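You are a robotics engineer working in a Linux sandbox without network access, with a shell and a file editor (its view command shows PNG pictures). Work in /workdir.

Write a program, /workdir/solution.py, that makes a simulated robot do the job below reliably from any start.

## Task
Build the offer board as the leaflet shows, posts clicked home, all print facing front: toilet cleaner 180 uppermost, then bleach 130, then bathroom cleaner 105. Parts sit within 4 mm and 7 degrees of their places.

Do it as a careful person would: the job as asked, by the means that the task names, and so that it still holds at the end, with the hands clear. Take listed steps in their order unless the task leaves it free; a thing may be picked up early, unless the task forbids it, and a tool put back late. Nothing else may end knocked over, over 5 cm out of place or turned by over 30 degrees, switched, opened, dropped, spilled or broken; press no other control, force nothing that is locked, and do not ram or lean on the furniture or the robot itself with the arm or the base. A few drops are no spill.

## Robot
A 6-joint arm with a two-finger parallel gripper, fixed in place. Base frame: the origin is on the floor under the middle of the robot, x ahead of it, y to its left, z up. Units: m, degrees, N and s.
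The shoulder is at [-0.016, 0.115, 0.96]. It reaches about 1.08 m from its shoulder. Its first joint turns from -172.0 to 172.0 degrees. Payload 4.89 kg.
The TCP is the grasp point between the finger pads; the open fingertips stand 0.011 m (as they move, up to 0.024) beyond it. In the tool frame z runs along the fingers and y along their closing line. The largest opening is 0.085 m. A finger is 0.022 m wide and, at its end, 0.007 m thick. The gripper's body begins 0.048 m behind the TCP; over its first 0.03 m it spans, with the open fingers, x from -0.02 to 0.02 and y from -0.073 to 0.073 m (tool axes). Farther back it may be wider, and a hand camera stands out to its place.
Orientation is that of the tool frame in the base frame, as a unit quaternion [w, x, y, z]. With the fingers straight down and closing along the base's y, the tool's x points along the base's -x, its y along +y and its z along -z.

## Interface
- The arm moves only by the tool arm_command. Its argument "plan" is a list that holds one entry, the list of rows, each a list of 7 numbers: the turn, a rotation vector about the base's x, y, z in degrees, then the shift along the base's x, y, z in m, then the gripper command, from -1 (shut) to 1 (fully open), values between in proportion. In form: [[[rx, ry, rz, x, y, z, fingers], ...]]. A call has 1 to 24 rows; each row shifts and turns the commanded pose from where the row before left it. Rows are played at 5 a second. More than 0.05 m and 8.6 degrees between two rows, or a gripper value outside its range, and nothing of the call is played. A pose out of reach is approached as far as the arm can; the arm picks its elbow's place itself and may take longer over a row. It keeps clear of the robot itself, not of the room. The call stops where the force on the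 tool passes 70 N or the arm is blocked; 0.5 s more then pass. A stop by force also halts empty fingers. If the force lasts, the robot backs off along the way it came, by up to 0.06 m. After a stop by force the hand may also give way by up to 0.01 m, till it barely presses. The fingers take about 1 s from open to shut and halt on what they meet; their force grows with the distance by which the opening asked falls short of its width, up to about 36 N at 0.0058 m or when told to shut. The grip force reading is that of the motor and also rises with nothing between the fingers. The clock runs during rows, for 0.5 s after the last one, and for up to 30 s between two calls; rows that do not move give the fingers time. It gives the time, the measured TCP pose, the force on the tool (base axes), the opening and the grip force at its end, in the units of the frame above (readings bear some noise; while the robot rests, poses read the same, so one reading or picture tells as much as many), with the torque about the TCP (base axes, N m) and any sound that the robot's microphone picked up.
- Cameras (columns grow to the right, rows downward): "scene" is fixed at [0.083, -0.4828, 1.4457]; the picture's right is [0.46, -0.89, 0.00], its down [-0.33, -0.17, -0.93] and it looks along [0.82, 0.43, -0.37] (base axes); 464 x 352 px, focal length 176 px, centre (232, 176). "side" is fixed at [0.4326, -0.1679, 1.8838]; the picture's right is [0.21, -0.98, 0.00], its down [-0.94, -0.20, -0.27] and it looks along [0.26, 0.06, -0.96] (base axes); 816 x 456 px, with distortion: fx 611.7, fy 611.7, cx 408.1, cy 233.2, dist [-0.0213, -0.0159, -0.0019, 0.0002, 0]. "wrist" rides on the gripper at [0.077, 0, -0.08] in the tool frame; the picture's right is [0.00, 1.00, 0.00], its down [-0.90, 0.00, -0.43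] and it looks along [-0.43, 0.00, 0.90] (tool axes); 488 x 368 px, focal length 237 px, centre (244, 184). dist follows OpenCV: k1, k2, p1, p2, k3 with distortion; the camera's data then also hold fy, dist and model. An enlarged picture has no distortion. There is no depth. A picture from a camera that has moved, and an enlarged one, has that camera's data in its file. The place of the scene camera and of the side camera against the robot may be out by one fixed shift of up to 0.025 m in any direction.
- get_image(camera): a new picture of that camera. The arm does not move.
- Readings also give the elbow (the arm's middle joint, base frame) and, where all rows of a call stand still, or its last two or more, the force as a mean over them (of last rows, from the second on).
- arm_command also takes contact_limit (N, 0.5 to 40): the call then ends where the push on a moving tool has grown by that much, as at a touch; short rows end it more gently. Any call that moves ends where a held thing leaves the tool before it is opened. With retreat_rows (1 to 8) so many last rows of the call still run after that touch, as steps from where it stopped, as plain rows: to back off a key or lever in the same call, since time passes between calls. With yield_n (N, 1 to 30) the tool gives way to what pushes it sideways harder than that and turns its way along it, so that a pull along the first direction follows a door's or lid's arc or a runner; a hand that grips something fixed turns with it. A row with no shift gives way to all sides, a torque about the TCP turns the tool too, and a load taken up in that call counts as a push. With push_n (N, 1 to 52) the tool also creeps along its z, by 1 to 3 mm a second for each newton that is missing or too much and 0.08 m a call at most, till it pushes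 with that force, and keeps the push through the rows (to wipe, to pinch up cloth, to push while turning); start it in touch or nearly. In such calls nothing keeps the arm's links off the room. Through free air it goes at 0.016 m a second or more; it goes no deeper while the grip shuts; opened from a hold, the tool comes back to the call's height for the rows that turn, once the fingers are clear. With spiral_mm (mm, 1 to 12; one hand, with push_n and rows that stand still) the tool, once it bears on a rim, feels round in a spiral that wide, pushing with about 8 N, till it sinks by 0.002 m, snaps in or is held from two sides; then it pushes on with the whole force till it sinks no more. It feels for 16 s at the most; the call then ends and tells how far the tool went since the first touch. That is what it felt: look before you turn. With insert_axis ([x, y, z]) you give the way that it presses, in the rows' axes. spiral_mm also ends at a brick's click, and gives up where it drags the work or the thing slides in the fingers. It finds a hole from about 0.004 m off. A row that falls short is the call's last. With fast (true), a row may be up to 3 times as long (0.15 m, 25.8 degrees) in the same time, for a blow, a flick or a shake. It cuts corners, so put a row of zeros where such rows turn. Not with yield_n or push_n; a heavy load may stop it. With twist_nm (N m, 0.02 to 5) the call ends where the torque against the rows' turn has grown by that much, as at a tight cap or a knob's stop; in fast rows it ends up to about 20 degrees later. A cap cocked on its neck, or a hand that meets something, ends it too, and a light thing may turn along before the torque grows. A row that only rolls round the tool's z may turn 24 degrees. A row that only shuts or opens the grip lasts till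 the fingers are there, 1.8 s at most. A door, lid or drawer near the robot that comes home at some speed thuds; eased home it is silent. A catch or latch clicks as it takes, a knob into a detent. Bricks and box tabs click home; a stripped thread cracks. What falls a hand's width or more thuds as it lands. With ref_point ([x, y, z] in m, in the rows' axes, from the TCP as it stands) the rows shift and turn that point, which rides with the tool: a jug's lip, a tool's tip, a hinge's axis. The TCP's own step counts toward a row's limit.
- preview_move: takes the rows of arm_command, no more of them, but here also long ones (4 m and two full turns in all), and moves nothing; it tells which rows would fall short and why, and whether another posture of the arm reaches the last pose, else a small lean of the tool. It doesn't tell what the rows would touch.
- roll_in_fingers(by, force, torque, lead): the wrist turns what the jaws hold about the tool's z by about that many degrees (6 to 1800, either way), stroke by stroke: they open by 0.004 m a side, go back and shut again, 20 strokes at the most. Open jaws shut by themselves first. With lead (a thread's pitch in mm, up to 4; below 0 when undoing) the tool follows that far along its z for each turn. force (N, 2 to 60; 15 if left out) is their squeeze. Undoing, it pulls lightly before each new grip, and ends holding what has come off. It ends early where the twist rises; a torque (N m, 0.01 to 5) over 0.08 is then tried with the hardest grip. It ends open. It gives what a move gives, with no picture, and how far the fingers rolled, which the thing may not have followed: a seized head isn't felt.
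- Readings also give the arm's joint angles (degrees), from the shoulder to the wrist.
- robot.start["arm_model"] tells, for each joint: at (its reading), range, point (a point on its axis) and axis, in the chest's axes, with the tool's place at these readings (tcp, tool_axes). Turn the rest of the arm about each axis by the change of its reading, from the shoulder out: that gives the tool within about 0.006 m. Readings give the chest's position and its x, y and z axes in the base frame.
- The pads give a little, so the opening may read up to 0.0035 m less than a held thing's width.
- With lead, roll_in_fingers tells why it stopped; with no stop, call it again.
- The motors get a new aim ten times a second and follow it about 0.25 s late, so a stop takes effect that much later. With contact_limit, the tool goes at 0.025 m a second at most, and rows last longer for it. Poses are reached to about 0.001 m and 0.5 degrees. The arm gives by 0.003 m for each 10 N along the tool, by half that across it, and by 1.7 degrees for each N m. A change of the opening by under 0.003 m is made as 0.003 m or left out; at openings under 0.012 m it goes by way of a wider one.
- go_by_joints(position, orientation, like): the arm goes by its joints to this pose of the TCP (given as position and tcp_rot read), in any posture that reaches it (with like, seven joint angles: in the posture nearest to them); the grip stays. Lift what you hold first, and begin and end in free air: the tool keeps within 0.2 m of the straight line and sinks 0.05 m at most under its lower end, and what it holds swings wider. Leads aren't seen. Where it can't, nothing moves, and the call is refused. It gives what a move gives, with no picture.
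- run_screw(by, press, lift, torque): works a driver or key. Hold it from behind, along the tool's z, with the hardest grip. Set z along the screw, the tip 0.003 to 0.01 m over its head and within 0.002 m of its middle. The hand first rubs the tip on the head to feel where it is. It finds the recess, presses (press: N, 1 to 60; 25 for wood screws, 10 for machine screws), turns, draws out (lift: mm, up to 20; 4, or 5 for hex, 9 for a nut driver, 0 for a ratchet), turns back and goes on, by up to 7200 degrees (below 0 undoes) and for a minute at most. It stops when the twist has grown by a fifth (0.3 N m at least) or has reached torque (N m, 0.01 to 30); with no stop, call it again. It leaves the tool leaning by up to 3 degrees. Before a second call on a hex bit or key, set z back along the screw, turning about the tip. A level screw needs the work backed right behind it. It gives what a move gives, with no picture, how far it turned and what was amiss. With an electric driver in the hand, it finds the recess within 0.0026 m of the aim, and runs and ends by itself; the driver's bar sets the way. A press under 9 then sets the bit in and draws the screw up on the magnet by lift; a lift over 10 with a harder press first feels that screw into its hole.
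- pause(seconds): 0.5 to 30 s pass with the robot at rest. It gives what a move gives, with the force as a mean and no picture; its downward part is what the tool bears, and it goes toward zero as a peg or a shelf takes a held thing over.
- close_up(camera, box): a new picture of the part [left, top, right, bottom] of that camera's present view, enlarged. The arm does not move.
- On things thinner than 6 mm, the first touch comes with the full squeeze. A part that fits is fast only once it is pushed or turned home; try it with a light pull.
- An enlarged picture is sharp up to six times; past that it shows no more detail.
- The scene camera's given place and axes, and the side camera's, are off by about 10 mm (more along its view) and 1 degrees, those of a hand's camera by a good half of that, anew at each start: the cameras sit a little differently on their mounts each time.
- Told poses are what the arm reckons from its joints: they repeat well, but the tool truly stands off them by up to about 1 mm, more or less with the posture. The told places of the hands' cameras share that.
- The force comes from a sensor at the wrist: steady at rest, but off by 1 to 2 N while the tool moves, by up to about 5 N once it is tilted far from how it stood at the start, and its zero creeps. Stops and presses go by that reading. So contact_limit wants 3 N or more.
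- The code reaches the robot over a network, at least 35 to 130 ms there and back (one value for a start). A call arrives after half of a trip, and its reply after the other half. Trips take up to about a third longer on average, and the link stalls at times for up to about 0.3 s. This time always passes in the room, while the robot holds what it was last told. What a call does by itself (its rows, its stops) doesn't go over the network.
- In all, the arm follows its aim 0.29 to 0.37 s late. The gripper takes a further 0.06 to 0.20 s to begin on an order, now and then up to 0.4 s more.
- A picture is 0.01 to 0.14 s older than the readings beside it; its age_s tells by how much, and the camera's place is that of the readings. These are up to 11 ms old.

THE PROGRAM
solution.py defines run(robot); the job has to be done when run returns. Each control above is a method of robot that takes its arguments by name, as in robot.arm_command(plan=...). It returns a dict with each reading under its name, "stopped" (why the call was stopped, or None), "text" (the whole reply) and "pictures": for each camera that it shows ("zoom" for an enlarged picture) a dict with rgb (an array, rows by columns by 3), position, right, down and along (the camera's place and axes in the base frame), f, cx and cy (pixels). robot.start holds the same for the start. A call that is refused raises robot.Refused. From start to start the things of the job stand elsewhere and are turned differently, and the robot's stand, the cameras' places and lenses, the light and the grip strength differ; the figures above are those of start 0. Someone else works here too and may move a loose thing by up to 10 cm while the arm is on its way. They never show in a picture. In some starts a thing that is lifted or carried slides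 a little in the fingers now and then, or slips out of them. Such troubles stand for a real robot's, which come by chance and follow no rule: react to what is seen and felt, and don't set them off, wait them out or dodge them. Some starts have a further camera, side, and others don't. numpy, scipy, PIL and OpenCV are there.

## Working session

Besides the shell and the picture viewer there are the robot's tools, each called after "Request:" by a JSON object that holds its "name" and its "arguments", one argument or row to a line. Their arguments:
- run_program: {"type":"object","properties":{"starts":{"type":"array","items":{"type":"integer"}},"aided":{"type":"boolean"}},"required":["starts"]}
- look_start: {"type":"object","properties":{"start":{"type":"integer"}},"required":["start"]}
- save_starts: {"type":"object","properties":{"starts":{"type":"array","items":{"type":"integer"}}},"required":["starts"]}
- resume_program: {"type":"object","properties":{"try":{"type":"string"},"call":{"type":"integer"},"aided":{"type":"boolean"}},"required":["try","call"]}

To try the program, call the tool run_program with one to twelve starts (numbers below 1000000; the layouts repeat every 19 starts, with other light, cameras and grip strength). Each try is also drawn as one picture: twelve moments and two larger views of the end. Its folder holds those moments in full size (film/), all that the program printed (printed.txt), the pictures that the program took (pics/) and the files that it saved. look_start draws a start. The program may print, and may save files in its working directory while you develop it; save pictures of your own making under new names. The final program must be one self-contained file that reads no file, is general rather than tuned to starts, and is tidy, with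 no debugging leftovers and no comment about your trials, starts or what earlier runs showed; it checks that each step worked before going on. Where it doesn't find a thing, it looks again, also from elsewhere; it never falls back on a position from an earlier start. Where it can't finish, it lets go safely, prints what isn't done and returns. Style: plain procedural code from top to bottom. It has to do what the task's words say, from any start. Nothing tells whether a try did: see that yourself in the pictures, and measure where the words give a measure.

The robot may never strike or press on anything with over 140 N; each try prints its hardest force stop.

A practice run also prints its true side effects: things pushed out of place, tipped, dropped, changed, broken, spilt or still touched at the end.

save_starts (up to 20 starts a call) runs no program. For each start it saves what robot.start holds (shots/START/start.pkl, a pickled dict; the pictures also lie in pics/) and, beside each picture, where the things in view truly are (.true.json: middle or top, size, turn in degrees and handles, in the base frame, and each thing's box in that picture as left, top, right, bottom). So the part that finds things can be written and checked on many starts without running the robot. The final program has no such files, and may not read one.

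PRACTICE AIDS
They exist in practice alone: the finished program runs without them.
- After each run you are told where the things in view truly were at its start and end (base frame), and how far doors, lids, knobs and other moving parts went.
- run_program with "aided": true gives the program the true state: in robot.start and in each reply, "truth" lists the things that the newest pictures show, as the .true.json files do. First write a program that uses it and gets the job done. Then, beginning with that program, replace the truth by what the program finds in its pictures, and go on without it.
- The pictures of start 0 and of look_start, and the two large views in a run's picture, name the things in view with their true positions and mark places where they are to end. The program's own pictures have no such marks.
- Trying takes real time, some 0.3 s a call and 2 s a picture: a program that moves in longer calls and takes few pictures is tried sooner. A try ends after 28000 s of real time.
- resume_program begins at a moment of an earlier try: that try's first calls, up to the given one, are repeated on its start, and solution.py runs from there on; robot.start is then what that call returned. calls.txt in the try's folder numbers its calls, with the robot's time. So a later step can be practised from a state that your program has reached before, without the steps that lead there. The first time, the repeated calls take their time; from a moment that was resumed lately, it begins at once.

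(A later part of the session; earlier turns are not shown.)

```bash
cd /workdir; cat > lib0.py <<'E'
import numpy as np, cv2, pickle
from scipy.spatial.transform import Rotation as Rot

def quat_R(q): return Rot.from_quat([q[1],q[2],q[3],q[0]]).as_matrix()
def R_quat(R):
    q=Rot.from_matrix(R).as_quat(); return [q[3],q[0],q[1],q[2]]
DOWN=np.diag([-1.,1,-1])
def ori(yaw=0,pitch=0):
    return Rot.from_euler('z',yaw,degrees=True).as_matrix()@Rot.from_euler('y',-pitch,degrees=True).as_matrix()@DOWN
class S: pass
def init(robot):
    S.r=robot; S.last=robot.start; S.p=np.array(robot.start['position']); S.R=quat_R(robot.start['tcp_rot']); S.g=1.0
def move(p=None,R=None,g=None,step=0.04,ang=8,hold=0,**kw):
    p=S.p if p is None else np.array(p,float); R=S.R if R is None else R
    if g is not None: S.g=g
    rv=Rot.from_matrix(R@S.R.T).as_rotvec(degrees=True); d=p-S.p
    n=max(1,int(np.ceil(max(np.linalg.norm(d)/step,np.linalg.norm(rv)/ang))))
    rows=[[*map(float,rv/n),*map(float,d/n),S.g]]*n+[[0,0,0,0,0,0,S.g]]*hold
    for i in range(0,len(rows),24):
        S.last=S.r.arm_command(plan=[rows[i:i+24]],**kw)
        if S.last['stopped']: break
    S.p=p;S.R=R
    if S.last['stopped']:
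        S.p=np.array(S.last['position']); S.R=quat_R(S.last['tcp_rot'])
    return S.last
E
cat lib0.py > solution.py; cat >> solution.py <<'E'
def save(name,pic):
    cv2.imwrite(name+'.png',pic['rgb'][:,:,::-1]); pickle.dump(pic,open(name+'.pkl','wb'))
def run(robot):
    init(robot)
    r=move([0.7,-0.42,1.1],ori(0,50),hold=2)
    print(r['text'], r.keys(), r['pictures'].keys())
    r=robot.get_image(camera='wrist'); print(r['text']); save('leaf',r['pictures']['wrist'])
    r=robot.close_up(camera='side',box=[480,10,780,215]); print(r['text']); save('leafz',r['pictures']['zoom']); print({k:v for k,v in r['pictures']['zoom'].items() if k!='rgb'}, r['pictures']['zoom']['rgb'].shape)
    r=move([0.5,0.3,1.1],ori(0,0),hold=2)
    for i,b in enumerate([[490,20,640,130],[620,40,770,150],[480,90,630,200],[590,110,740,220],[160,120,380,310],[320,150,520,300],[480,160,640,260],[470,250,630,370],[360,270,440,320]]):
        r=robot.close_up(camera='side',box=b); save(f'z{i}',r['pictures']['zoom']); print(r['pictures']['zoom']['rgb'].shape)
E
```

```text
(no output)
```

Request:
{"name": "run_program", "arguments": {
  "starts": [0],
  "aided": true
}}

```text
start 0: the program ran to its end; ended at 12 s after 13 calls; force stops 0; side effects: none; picture: runs/003_start0/film.png
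truly, at the start (base frame, m): orange offer panel middle [0.672, 0.183, 0.774], turned -90.0 degrees; figure one tile middle [0.645, -0.345, 0.771], turned -90.0 degrees; figure zero tile middle [0.693, -0.403, 0.771], turned -90.0 degrees; figure five tile middle [0.597, -0.461, 0.771], turned -90.0 degrees; blue offer panel middle [0.75, 0.183, 0.774], turned -90.0 degrees; figure one tile middle [0.597, -0.287, 0.771], turned -90.0 degrees; figure three tile middle [0.645, -0.461, 0.771], turned -90.0 degrees; figure zero tile middle [0.693, -0.345, 0.771], turned -90.0 degrees; teal offer panel middle [0.596, 0.237, 0.774], turned -106.0 degrees; figure one tile middle [0.693, -0.461, 0.771], turned -90.0 degrees; figure eight tile middle [0.597, -0.403, 0.771], turned -90.0 degrees; figure zero tile middle [0.645, -0.287, 0.771], turned -90.0 degrees; yellow header panel middle [0.842, 0.183, 0.777], turned -90.0 degrees; post cap middle [0.85, 0.029, 0.757], turned -41.0 degrees; post cap middle [0.733, -0.365, 0.757], turned -144.0 degrees; red star middle [0.612, -0.102, 0.788], turned -90.0 degrees
truly, at the end (base frame, m): orange offer panel middle [0.672, 0.183, 0.774], turned -90.0 degrees; figure one tile middle [0.645, -0.345, 0.771], turned -90.0 degrees; figure zero tile middle [0.693, -0.403, 0.771], turned -90.0 degrees; figure five tile middle [0.597, -0.461, 0.771], turned -90.0 degrees; blue offer panel middle [0.75, 0.183, 0.774], turned -90.0 degrees; figure one tile middle [0.597, -0.287, 0.771], turned -90.0 degrees; figure three tile middle [0.645, -0.461, 0.771], turned -90.0 degrees; figure zero tile middle [0.693, -0.345, 0.771], turned -90.0 degrees; teal offer panel middle [0.596, 0.237, 0.774], turned -106.0 degrees; figure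 one tile middle [0.693, -0.461, 0.771], turned -90.0 degrees; figure eight tile middle [0.597, -0.403, 0.771], turned -90.0 degrees; figure zero tile middle [0.645, -0.287, 0.771], turned -90.0 degrees; yellow header panel middle [0.842, 0.183, 0.777], turned -90.0 degrees; post cap middle [0.85, 0.029, 0.757], turned -41.0 degrees; post cap middle [0.733, -0.365, 0.757], turned -144.0 degrees; red star middle [0.612, -0.102, 0.788], turned -90.0 degrees
t: 5.5
position: [0.7, -0.4205, 1.1006]
tcp_rot: [0.422, 0.0, 0.907, 0.0]
force: [-0.6, -0.8, 1.4]
mean force: [-0.06, -1.36, 1.96]
wrist_torque: [0.06, 0.15, 0.0]
grip_width: 0.0852
gripper_force: 0.1
joint angles: [-55.2, 22.3, 0.0, 90.7, 147.1, 51.0, -42.9]
elbow: [0.1582, -0.128, 1.353]
joints allow a turn about the tool's z of: [210.0, -130.0]
chest position: [0.0, -0.0, 0.96]
chest axes: [[1.0, 0.0, 0.0], [0.0, 1.0, 0.0], [0.0, 0.0, 1.0]] dict_keys(['stopped', 'text', 't', 'position', 'tcp_rot', 'force', 'mean force', 'wrist_torque', 'grip_width', 'gripper_force', 'joint angles', 'elbow', "joints allow a turn about the tool's z of", 'chest position', 'chest axes', 'truth', 'pictures']) dict_keys([])
taken
2.18 times; it has an f, cx and cy of its own
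{'position': array([ 0.4326, -0.1679,  1.8838]), 'right': array([ 0.2107, -0.9776,  0.    ]), 'down': array([-0.9423, -0.2031, -0.266 ]), 'along': array([ 0.26 ,  0.056, -0.964]), 'f': 1333.1, 'cx': -81.2, 'cy': 491.7, 'age_s': 0.075} (453, 816, 3)
(453, 816, 3)
(453, 816, 3)
(453, 816, 3)
(453, 816, 3)
(453, 816, 3)
(453, 816, 3)
(453, 816, 3)
(453, 816, 3)
(453, 816, 3)
```

```bash
cd /workdir; ls runs/003_start0 runs/003_start0/*; cat runs/003_start0/calls.txt; cd runs/003_start0; python3 -c "
import cv2,numpy as np,glob
f=lambda n: cv2.imread(glob.glob('**/'+n+'.png',recursive=True)[0])
cv2.imwrite('/workdir/view/a.png',np.vstack([np.hstack([f('z0'),f('z1')]),np.hstack([f('z2'),f('z3')])]))
cv2.imwrite('/workdir/view/b.png',np.vstack([np.hstack([f('z4'),f('z5')]),np.hstack([f('z6'),f('z7')])]))
"
```

```text
runs/003_start0/calls.txt
runs/003_start0/film.png
runs/003_start0/leaf.pkl
runs/003_start0/leaf.png
runs/003_start0/leafz.pkl
runs/003_start0/leafz.png
runs/003_start0/printed.txt
runs/003_start0/solution.py
runs/003_start0/z0.pkl
runs/003_start0/z0.png
runs/003_start0/z1.pkl
runs/003_start0/z1.png
runs/003_start0/z2.pkl
runs/003_start0/z2.png
runs/003_start0/z3.pkl
runs/003_start0/z3.png
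runs/003_start0/z4.pkl
runs/003_start0/z4.png
runs/003_start0/z5.pkl
runs/003_start0/z5.png
runs/003_start0/z6.pkl
runs/003_start0/z6.png
runs/003_start0/z7.pkl
runs/003_start0/z7.png
runs/003_start0/z8.pkl
runs/003_start0/z8.png

runs/003_start0:
calls.txt
film
film.png
leaf.pkl
leaf.png
leafz.pkl
leafz.png
pics
printed.txt
solution.py
z0.pkl
z0.png
z1.pkl
z1.png
z2.pkl
z2.png
z3.pkl
z3.png
z4.pkl
z4.png
z5.pkl
z5.png
z6.pkl
z6.png
z7.pkl
z7.png
z8.pkl
z8.png

runs/003_start0/film:
00_0s.png
01_0s.png
02_6s.png
03_6s.png
04_6s.png
05_6s.png
06_11s.png
07_11s.png
08_11s.png
09_11s.png
10_12s.png
11_12s.png

runs/003_start0/pics:
000_scene.json
000_scene.png
000_side.json
000_side.png
000_wrist.json
000_wrist.png
003_wrist.json
003_wrist.png
004_zoom.json
004_zoom.png
007_zoom.json
007_zoom.png
008_zoom.json
008_zoom.png
009_zoom.json
009_zoom.png
010_zoom.json
010_zoom.png
011_zoom.json
011_zoom.png
012_zoom.json
012_zoom.png
013_zoom.json
013_zoom.png
014_zoom.json
014_zoom.png
015_zoom.json
015_zoom.png
1 5.5 s arm_command
2 5.6 s get_image
3 5.7 s close_up
4 10.7 s arm_command
5 10.8 s close_up
6 10.9 s close_up
7 11.1 s close_up
8 11.2 s close_up
9 11.3 s close_up
10 11.4 s close_up
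11 11.6 s close_up
12 11.7 s close_up
13 11.8 s close_up
```

View /workdir/view/a.png

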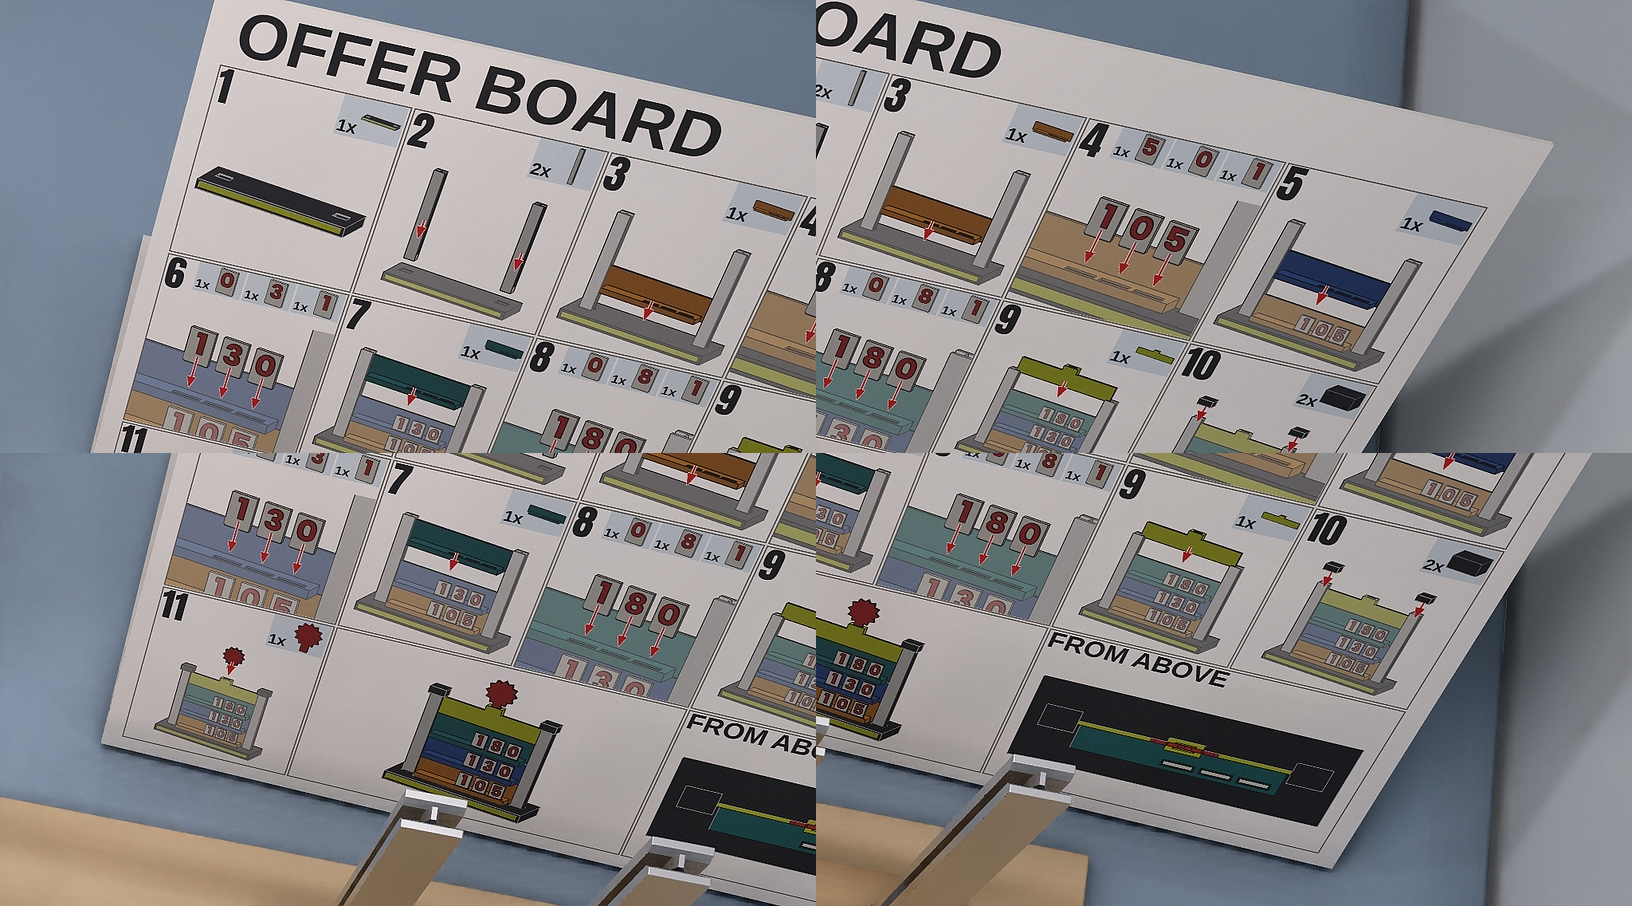

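View /workdir/view/b.png

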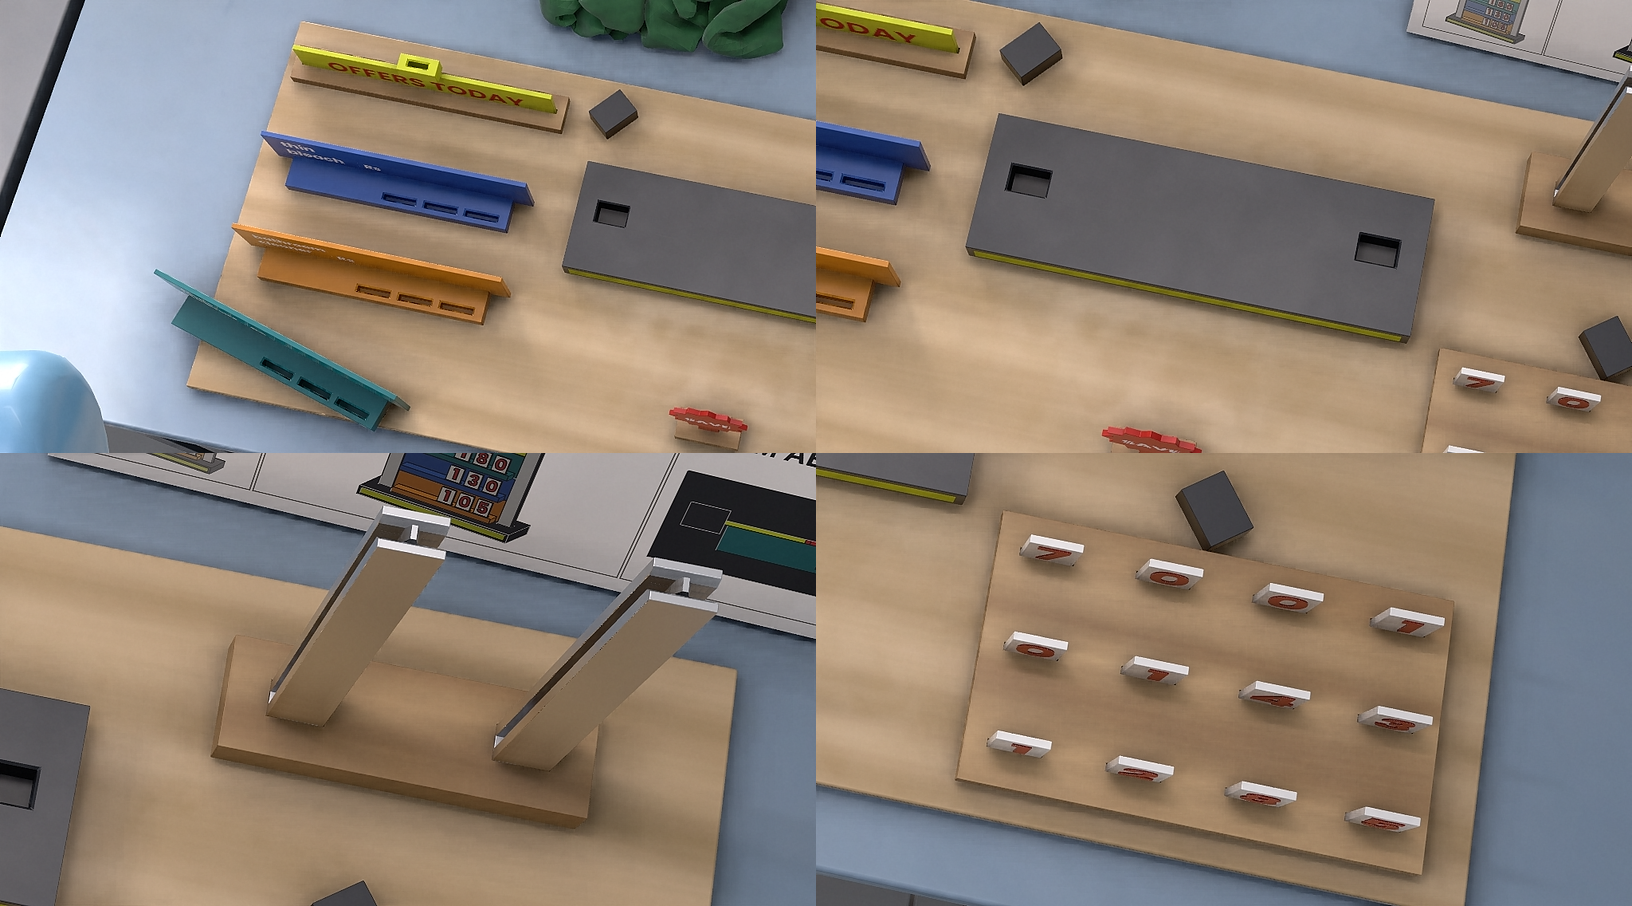

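View /workdir/runs/003_start0/film.png

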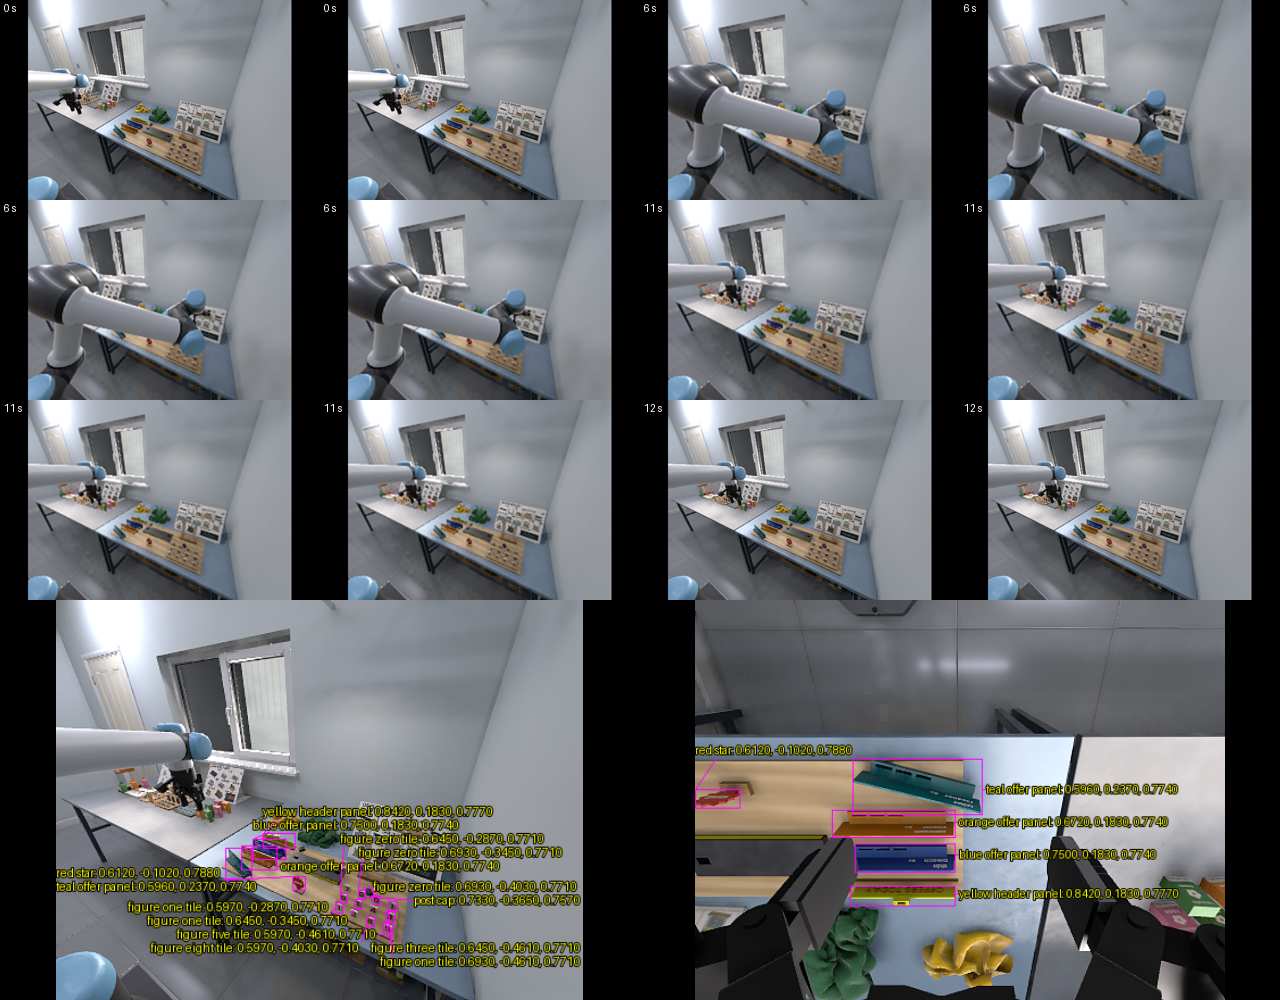

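View /workdir/runs/003_start0/leaf.png

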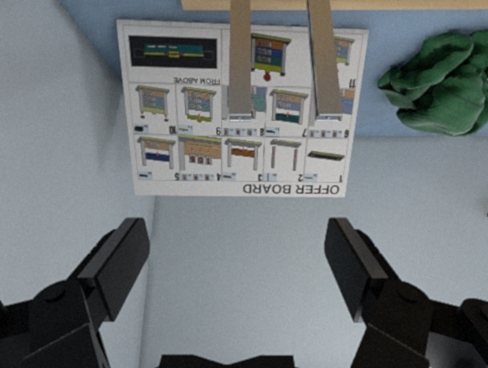

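```bash
cd /workdir; cat >> lib0.py <<'E'
CAMP=np.array([0.077,0,-0.08]); CAMZ=np.array([-0.43,0,0.903])
def save(name,pic,r=None):
    d=dict(pic); d['tcp']=np.array(S.last['position']); d['quat']=S.last['tcp_rot']; d['grip']=S.last['grip_width']; d['cmdR']=S.R; d['cmdp']=S.p
    cv2.imwrite(name+'.png',pic['rgb'][:,:,::-1]); pickle.dump(d,open(name+'.pkl','wb'))
def aim(target,yaw,pitch,dist):
    R=ori(yaw,pitch)
    c=np.array(target)-dist*(R@CAMZ)
    return c-R@CAMP,R
def project(pic,P):
    d=np.atleast_2d(P)-pic['position']; z=d@pic['along']
    return np.c_[pic['cx']+pic['f']*(d@pic['right'])/z,pic['cy']+pic['f']*(d@pic['down'])/z]
def zoom_at(P,k,name):
    R=S.R; c=S.p+R@CAMP
    pic=dict(position=c,right=R@[0,1,0],down=R@[-0.903,0,-0.43],along=R@CAMZ,f=237.4,cx=244,cy=184)
    u,v=project(pic,P)[0]; w,h=244/k,184/k
    u=np.clip(u,w,488-w); v=np.clip(v,h,368-h)
    r=S.r.close_up(camera='wrist',box=[float(u-w),float(v-h),float(u+w),float(v+h)]); save(name,r['pictures']['zoom']); return r
def snap(name):
    r=S.r.get_image(camera='wrist'); save(name,r['pictures']['wrist']); return r
E
cat lib0.py > solution.py; cat >> solution.py <<'E'
def run(robot):
    init(robot)
    B=np.array([0.75,-0.10,0.765])
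    i=0
    for yaw,pitch,dist in [(0,0,0.35),(0,-20,0.25),(0,20,0.25),(-90,0,0.35),(-90,-20,0.3),(-45,0,0.3),(45,0,0.3),(90,0,0.35),(90,-20,0.35)]:
        p,R=aim(B,yaw,pitch,dist)
        move([S.p[0],S.p[1],max(S.p[2],1.03)]); move([p[0],p[1],max(p[2],1.03)],R); r=move(p,R,hold=3)
        print(i,p,r['position'],r['tcp_rot'],R_quat(R),r['stopped'],r['joint angles'])
        snap(f'b{i}_full')
        zoom_at(B+[0,0.11,0],3,f'b{i}_L'); r=zoom_at(B+[0,-0.11,0],3,f'b{i}_R'); 
        i+=1
    print(r.get('truth'))
E
```

```text
(no output)
```

Request:
{"name": "run_program", "arguments": {
  "starts": [0]
}}

```text
start 0: the program ran to its end; ended at 50 s after 54 calls; force stops 0; side effects: none; picture: runs/004_start0/film.png
truly, at the start (base frame, m): orange offer panel middle [0.672, 0.183, 0.774], turned -90.0 degrees; figure one tile middle [0.645, -0.345, 0.771], turned -90.0 degrees; figure zero tile middle [0.693, -0.403, 0.771], turned -90.0 degrees; figure five tile middle [0.597, -0.461, 0.771], turned -90.0 degrees; blue offer panel middle [0.75, 0.183, 0.774], turned -90.0 degrees; figure one tile middle [0.597, -0.287, 0.771], turned -90.0 degrees; figure three tile middle [0.645, -0.461, 0.771], turned -90.0 degrees; figure zero tile middle [0.693, -0.345, 0.771], turned -90.0 degrees; teal offer panel middle [0.596, 0.237, 0.774], turned -106.0 degrees; figure one tile middle [0.693, -0.461, 0.771], turned -90.0 degrees; figure eight tile middle [0.597, -0.403, 0.771], turned -90.0 degrees; figure zero tile middle [0.645, -0.287, 0.771], turned -90.0 degrees; yellow header panel middle [0.842, 0.183, 0.777], turned -90.0 degrees; post cap middle [0.85, 0.029, 0.757], turned -41.0 degrees; post cap middle [0.733, -0.365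, 0.757], turned -144.0 degrees; red star middle [0.612, -0.102, 0.788], turned -90.0 degrees
truly, at the end (base frame, m): orange offer panel middle [0.672, 0.183, 0.774], turned -90.0 degrees; figure one tile middle [0.645, -0.345, 0.771], turned -90.0 degrees; figure zero tile middle [0.693, -0.403, 0.771], turned -90.0 degrees; figure five tile middle [0.597, -0.461, 0.771], turned -90.0 degrees; blue offer panel middle [0.75, 0.183, 0.774], turned -90.0 degrees; figure one tile middle [0.597, -0.287, 0.771], turned -90.0 degrees; figure three tile middle [0.645, -0.461, 0.771], turned -90.0 degrees; figure zero tile middle [0.693, -0.345, 0.771], turned -90.0 degrees; teal offer panel middle [0.596, 0.237, 0.774], turned -106.0 degrees; figure one tile middle [0.693, -0.461, 0.771], turned -90.0 degrees; figure eight tile middle [0.597, -0.403, 0.771], turned -90.0 degrees; figure zero tile middle [0.645, -0.287, 0.771], turned -90.0 degrees; yellow header panel middle [0.842, 0.183, 0.777], turned -90.0 degrees; post cap middle [0.85, 0.029, 0.757], turned -41.0 degrees; post cap middle [0.733, -0.365, 0.757], turned -144.0 degrees; red star middle [0.612, -0.102, 0.788], turned -90.0 degrees
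0 [ 0.6765  -0.1      1.00105] [0.6766, -0.0998, 1.0016] [0.0, 0.0, 1.0, 0.0] [np.float64(0.0), np.float64(0.0), np.float64(1.0), np.float64(0.0)] None [-21.6, 18.7, 0.0, 88.9, 107.7, 90.0, -21.6]
1 [ 0.77118881 -0.1         0.91239181] [0.7714, -0.1003, 0.9129] [-0.174, 0.001, 0.985, -0.001] [np.float64(-0.17364817766693033), np.float64(0.0), np.float64(0.9848077530122081), np.float64(0.0)] None [-16.8, 46.9, 0.0, 54.5, 82.2, 95.7, -15.8]
2 [ 0.67148994 -0.1         0.89152859] [0.6718, -0.0992, 0.8915] [0.173, 0.0, 0.985, 0.0] [np.float64(0.17364817766693033), np.float64(0.0), np.float64(0.9848077530122081), np.float64(0.0)] None [-25.0, 19.8, 0.0, 114.1, 152.1, 81.7, -23.7]
3 [ 0.75    -0.0265   1.00105] [0.75, -0.0267, 1.0004] [-0.001, 0.708, 0.706, 0.0] [np.float64(0.0), np.float64(0.7071067811865475), np.float64(0.7071067811865477), np.float64(0.0)] None [-13.4, 27.6, 0.0, 76.2, 103.8, 90.0, 76.8]
4 [ 0.75       -0.11642763  0.96217237] [0.7498, -0.1166, 0.9623] [-0.123, 0.697, 0.696, 0.122] [np.float64(-0.12278780396897283), np.float64(0.6963642403200189), np.float64(0.6963642403200191), np.float64(0.12278780396897282)] None [-26.9, 32.9, 0.0, 73.5, 97.0, 72.3, 61.7]
5 [ 0.71323045 -0.06323045  0.9559    ] [0.7127, -0.0632, 0.956] [-0.003, 0.383, 0.924, 0.0] [np.float64(0.0), np.float64(0.3826834323650898), np.float64(0.9238795325112867), np.float64(0.0)] None [-17.3, 25.0, 0.0, 87.0, 111.7, 90.0, 27.8]
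6 [ 0.71323045 -0.13676955  0.9559    ] [0.7124, -0.1368, 0.9561] [0.0, -0.383, 0.924, -0.001] [np.float64(0.0), np.float64(-0.3826834323650898), np.float64(0.9238795325112867), np.float64(0.0)] None [-23.4, 26.2, 0.0, 85.2, 111.5, 90.0, -68.4]
7 [ 0.75    -0.1735   1.00105] [0.7492, -0.1731, 1.0011] [0.0, -0.707, 0.708, 0.001] [np.float64(0.0), np.float64(-0.7071067811865475), np.float64(0.7071067811865477), np.float64(0.0)] None [-25.0, 30.4, 0.0, 71.8, 102.1, 90.0, -114.8]
8 [ 0.75       -0.08833355  1.01195292] [0.7493, -0.0876, 1.012] [-0.124, -0.695, 0.698, -0.122] [np.float64(-0.12278780396897283), np.float64(-0.6963642403200189), np.float64(0.6963642403200191), np.float64(-0.12278780396897282)] None [-11.6, 27.9, 0.0, 77.4, 109.4, 109.6, -102.1]
None
```

```bash
cd /workdir; cat > mont.py <<'E'
import sys,cv2,numpy as np,glob,os
# usage: mont.py out cols scale files...
out,cols,sc=sys.argv[1],int(sys.argv[2]),float(sys.argv[3]); fs=sys.argv[4:]
ims=[]
for f in fs:
    im=cv2.imread(f); im=cv2.resize(im,None,fx=sc,fy=sc,interpolation=cv2.INTER_AREA if sc<1 else cv2.INTER_CUBIC)
    cv2.putText(im,os.path.basename(f)[:-4],(3,13),0,0.45,(0,255,255),1); ims.append(im)
h=max(i.shape[0] for i in ims);w=max(i.shape[1] for i in ims)
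rows=(len(ims)+cols-1)//cols
M=np.zeros((rows*h,cols*w,3),np.uint8)
for k,im in enumerate(ims): M[k//cols*h:k//cols*h+im.shape[0],k%cols*w:k%cols*w+im.shape[1]]=im
cv2.imwrite(out,M)
E
cd runs/004_start0; python3 ../../mont.py ../../view/a.png 3 1 b[0134]_{full,L,R}.png; python3 -c "
import pickle
for n in ['b0_full','b0_L','b3_full']:
    d=pickle.load(open(n+'.pkl','rb')); print({k:v for k,v in d.items() if k!='rgb'},d['rgb'].shape)
"
```

```text
{'position': array([ 0.5988, -0.0999,  1.0802]), 'right': array([-9.e-04,  1.e+00, -7.e-04]), 'down': array([0.903 , 0.0011, 0.4297]), 'along': array([ 4.297e-01, -2.000e-04, -9.030e-01]), 'f': 237.4, 'cx': 244.0, 'cy': 184.0, 'age_s': 0.04, 'tcp': array([ 0.6766, -0.0998,  1.0016]), 'quat': [0.0, 0.0, 1.0, 0.0], 'grip': 0.0852, 'cmdR': array([[-1.,  0.,  0.],
       [ 0.,  1.,  0.],
       [ 0.,  0., -1.]]), 'cmdp': array([ 0.6765 , -0.1    ,  1.00105])} (368, 488, 3)
{'position': array([ 0.5988, -0.0999,  1.0802]), 'right': array([-9.e-04,  1.e+00, -7.e-04]), 'down': array([0.903 , 0.0011, 0.4297]), 'along': array([ 4.297e-01, -2.000e-04, -9.030e-01]), 'f': 712.4, 'cx': 20.1, 'cy': 184.0, 'age_s': 0.051, 'tcp': array([ 0.6766, -0.0998,  1.0016]), 'quat': [0.0, 0.0, 1.0, 0.0], 'grip': 0.0852, 'cmdR': array([[-1.,  0.,  0.],
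       [ 0.,  1.,  0.],
       [ 0.,  0., -1.]]), 'cmdp': array([ 0.6765 , -0.1    ,  1.00105])} (368, 488, 3)
{'position': array([0.7496, 0.0504, 1.0795]), 'right': array([ 1.    , -0.0024, -0.0018]), 'down': array([-0.0014, -0.9025,  0.4307]), 'along': array([-0.0027, -0.4307, -0.9025]), 'f': 237.4, 'cx': 244.0, 'cy': 184.0, 'age_s': 0.045, 'tcp': array([ 0.75  , -0.0267,  1.0004]), 'quat': [-0.001, 0.708, 0.706, 0.0], 'grip': 0.0852, 'cmdR': array([[-2.22044605e-16,  1.00000000e+00,  0.00000000e+00],
       [ 1.00000000e+00,  2.22044605e-16,  0.00000000e+00],
       [ 0.00000000e+00,  0.00000000e+00, -1.00000000e+00]]), 'cmdp': array([ 0.75   , -0.0265 ,  1.00105])} (368, 488, 3)
```

View /workdir/view/a.png

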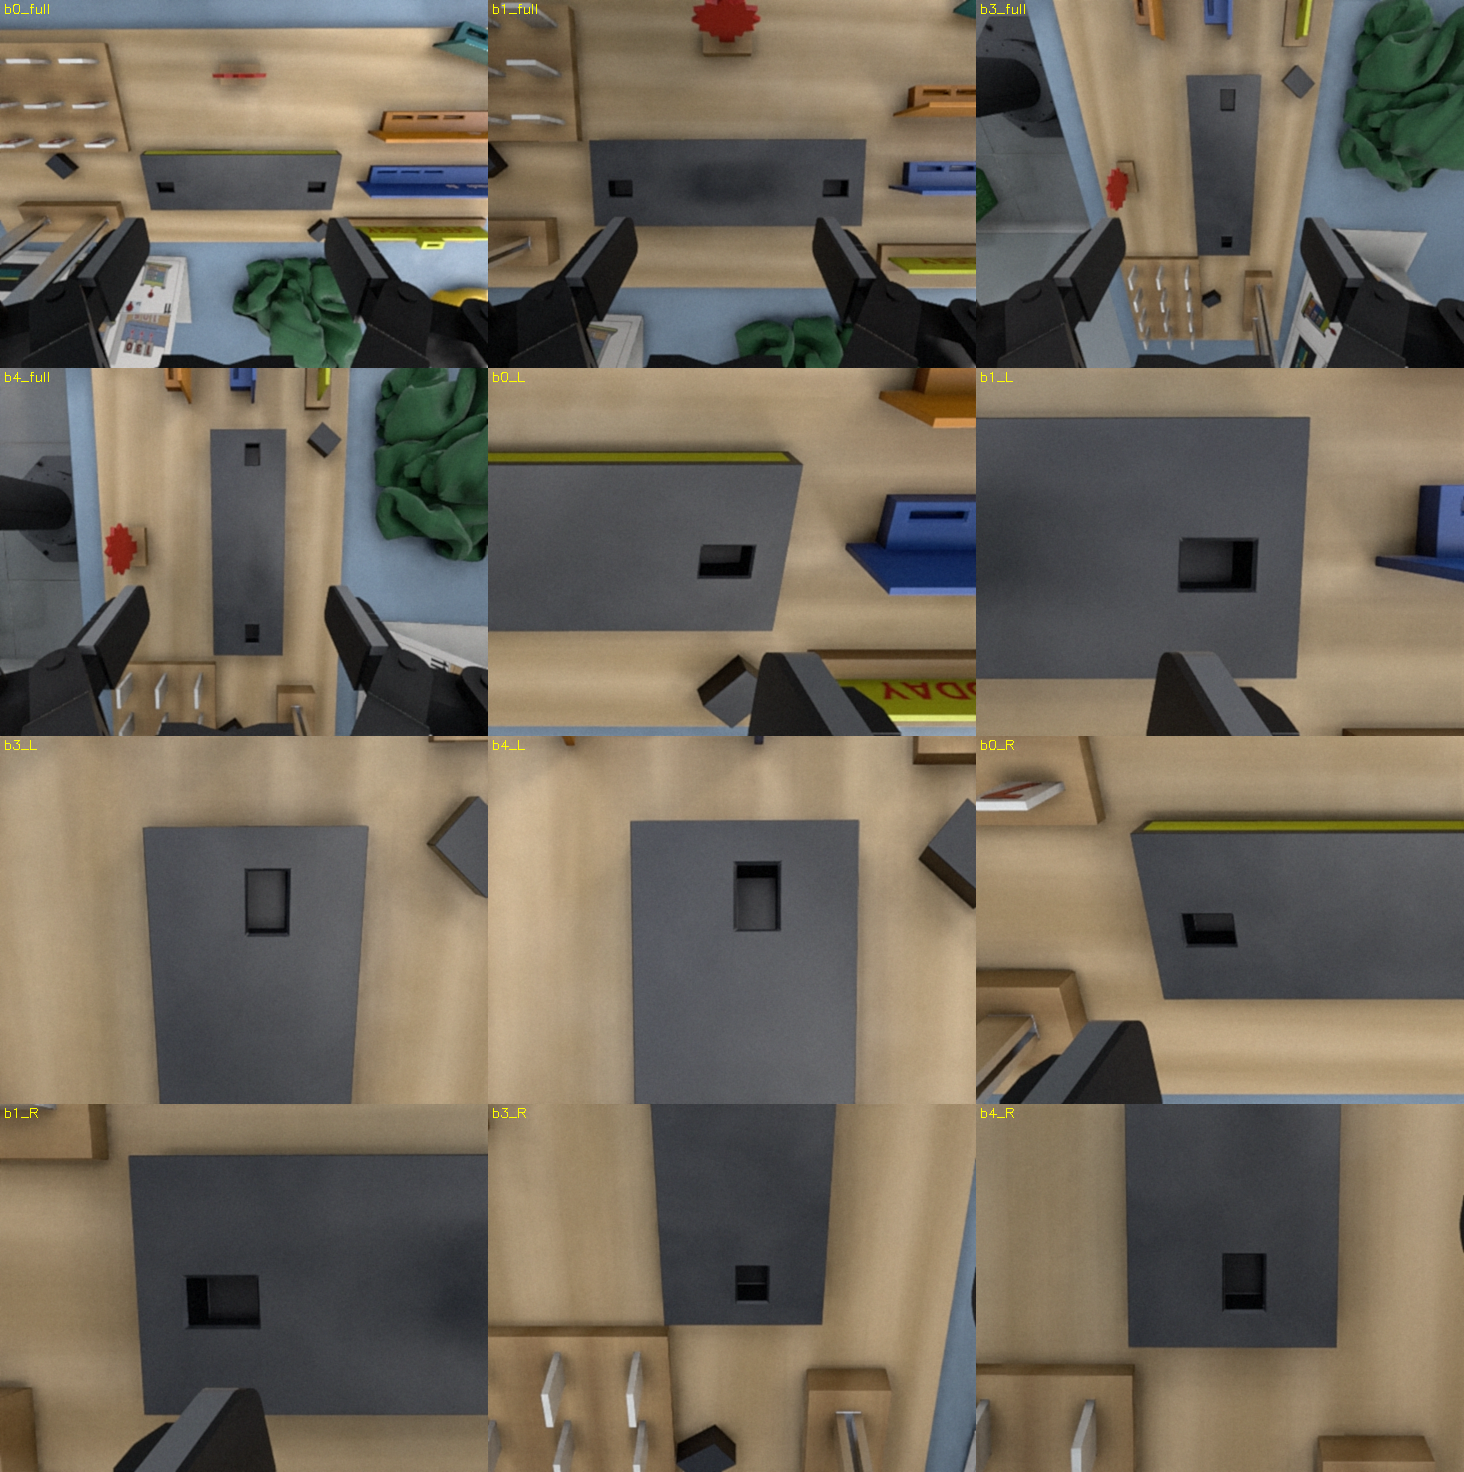

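```bash
cd /workdir; cat lib0.py > solution.py; cat >> solution.py <<'E'
def view(name,T,yaw,pitch,dist,zs):
    p,R=aim(T,yaw,pitch,dist)
    move([S.p[0],S.p[1],max(S.p[2],1.03)]); move([p[0],p[1],max(p[2],1.03)],R); r=move(p,R,hold=3)
    print(name,p.round(3),r['stopped'])
    snap(name+'_full')
    for j,(P,k) in enumerate(zs): zoom_at(np.array(P),k,f'{name}_z{j}')
def run(robot):
    init(robot)
    O=np.array([0.672,0.183,0.774]); H=np.array([0.842,0.183,0.777])
    view('o0',O,0,20,0.24,[(O+[0,-0.07,0],3),(O+[0,0.07,0],3),(H,4)])
    view('o1',O,0,-25,0.2,[(O+[0,-0.07,0],3),(O+[0,0.07,0],3),(O+[-0.005,-0.04,-0.015],6)])
    view('o2',O+[0,-0.09,0],90,15,0.24,[(O+[0,-0.1,0],5),(H+[0,-0.1,0],4)])
    view('h0',H,0,-25,0.2,[(H+[0,0,0.025],6),(H+[0,-0.1,0],4),(H+[0,0.1,0],4)])
    view('h1',H,0,15,0.22,[(H+[0,0,0.015],5),(H+[0,-0.1,0],4),(H+[0,0.1,0],4)])
    St=np.array([0.612,-0.102,0.788])
    view('s0',St,0,35,0.22,[(St,2.2)])
    view('s1',St,-90,10,0.22,[(St,2.5)])
    view('s2',St,0,-25,0.2,[(St,3)])
    T=np.array([0.645,-0.374,0.775])
    view('t0',T,0,20,0.26,[(T+[0,0.06,0],2.5),(T+[0,-0.06,0],2.5)])
    view('t1',T+[-0.048,0.087,0],-90,0,0.2,[(T+[-0.048,0.087,0],4)])
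    view('t2',T+[-0.048,0.087,0],0,-25,0.18,[(T+[-0.048,0.087,0],4)])
    P=np.array([0.83,-0.37,0.97])
    view('p0',P,0,-25,0.2,[(P+[0,0.045,0],5),(P+[0,-0.045,0],5)])
    view('p1',P,0,10,0.22,[(P+[0,0.045,0],5),(P+[0,-0.045,0],5),(P+[0,0.045,-0.2],5)])
    view('p2',P,-90,10,0.24,[(P+[0,0.045,0],5),(P+[0,-0.045,0],5),(P+[0,0.045,-0.2],5)])
    C=np.array([0.85,0.029,0.757])
    view('c0',C,0,10,0.2,[(C,4)])
E
```

```text
(no output)
```

Request:
{"name": "run_program", "arguments": {
  "starts": [0]
}}

```text
start 0: the program ran to its end; ended at 98 s after 90 calls; force stops 0; side effects: none; picture: runs/005_start0/film.png
truly, at the start (base frame, m): orange offer panel middle [0.672, 0.183, 0.774], turned -90.0 degrees; figure one tile middle [0.645, -0.345, 0.771], turned -90.0 degrees; figure zero tile middle [0.693, -0.403, 0.771], turned -90.0 degrees; figure five tile middle [0.597, -0.461, 0.771], turned -90.0 degrees; blue offer panel middle [0.75, 0.183, 0.774], turned -90.0 degrees; figure one tile middle [0.597, -0.287, 0.771], turned -90.0 degrees; figure three tile middle [0.645, -0.461, 0.771], turned -90.0 degrees; figure zero tile middle [0.693, -0.345, 0.771], turned -90.0 degrees; teal offer panel middle [0.596, 0.237, 0.774], turned -106.0 degrees; figure one tile middle [0.693, -0.461, 0.771], turned -90.0 degrees; figure eight tile middle [0.597, -0.403, 0.771], turned -90.0 degrees; figure zero tile middle [0.645, -0.287, 0.771], turned -90.0 degrees; yellow header panel middle [0.842, 0.183, 0.777], turned -90.0 degrees; post cap middle [0.85, 0.029, 0.757], turned -41.0 degrees; post cap middle [0.733, -0.365, 0.757], turned -144.0 degrees; red star middle [0.612, -0.102, 0.788], turned -90.0 degrees
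truly, at the end (base frame, m): orange offer panel middle [0.672, 0.183, 0.774], turned -90.0 degrees; figure one tile middle [0.645, -0.345, 0.771], turned -90.0 degrees; figure zero tile middle [0.693, -0.403, 0.771], turned -90.0 degrees; figure five tile middle [0.597, -0.461, 0.771], turned -90.0 degrees; blue offer panel middle [0.75, 0.183, 0.774], turned -90.0 degrees; figure one tile middle [0.597, -0.287, 0.771], turned -90.0 degrees; figure three tile middle [0.645, -0.461, 0.771], turned -90.0 degrees; figure zero tile middle [0.693, -0.345, 0.771], turned -90.0 degrees; teal offer panel middle [0.596, 0.237, 0.774], turned -106.0 degrees; figure one tile middle [0.693, -0.461, 0.771], turned -90.0 degrees; figure eight tile middle [0.597, -0.403, 0.771], turned -90.0 degrees; figure zero tile middle [0.645, -0.287, 0.771], turned -90.0 degrees; yellow header panel middle [0.842, 0.183, 0.777], turned -90.0 degrees; post cap middle [0.85, 0.029, 0.757], turned -41.0 degrees; post cap middle [0.733, -0.365, 0.757], turned -144.0 degrees; red star middle [0.612, -0.102, 0.788], turned -90.0 degrees
o0 [0.601 0.183 0.894] None
o1 [0.706 0.183 0.869] None
o2 [0.672 0.032 0.899] None
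h0 [0.876 0.183 0.872] None
h1 [0.794 0.183 0.887] None
s0 [ 0.53  -0.102  0.875] None
s1 [ 0.612 -0.064  0.902] None
s2 [ 0.646 -0.102  0.883] None
t0 [ 0.559 -0.374  0.909] None
t1 [ 0.597 -0.278  0.876] None
t2 [ 0.632 -0.287  0.85 ] None
p0 [ 0.864 -0.37   1.065] None
p1 [ 0.792 -0.37   1.084] None
p2 [ 0.83 -0.32  1.1 ] None
c0 [0.824 0.029 0.855] None
```

```bash
cd /workdir/runs/005_start0; python3 ../../mont.py ../../view/a.png 4 1 o*.png h0_z* h1_z[01].png 2>&1 | tail -1; python3 ../../mont.py ../../view/a.png 4 1 o?_*.png h0_z?.png h1_z[01].png;  python3 ../../mont.py ../../view/b.png 4 1 s?_z0.png t?_z?.png p[012]_z?.png c0_z0.png
```

```text
(no output)
```

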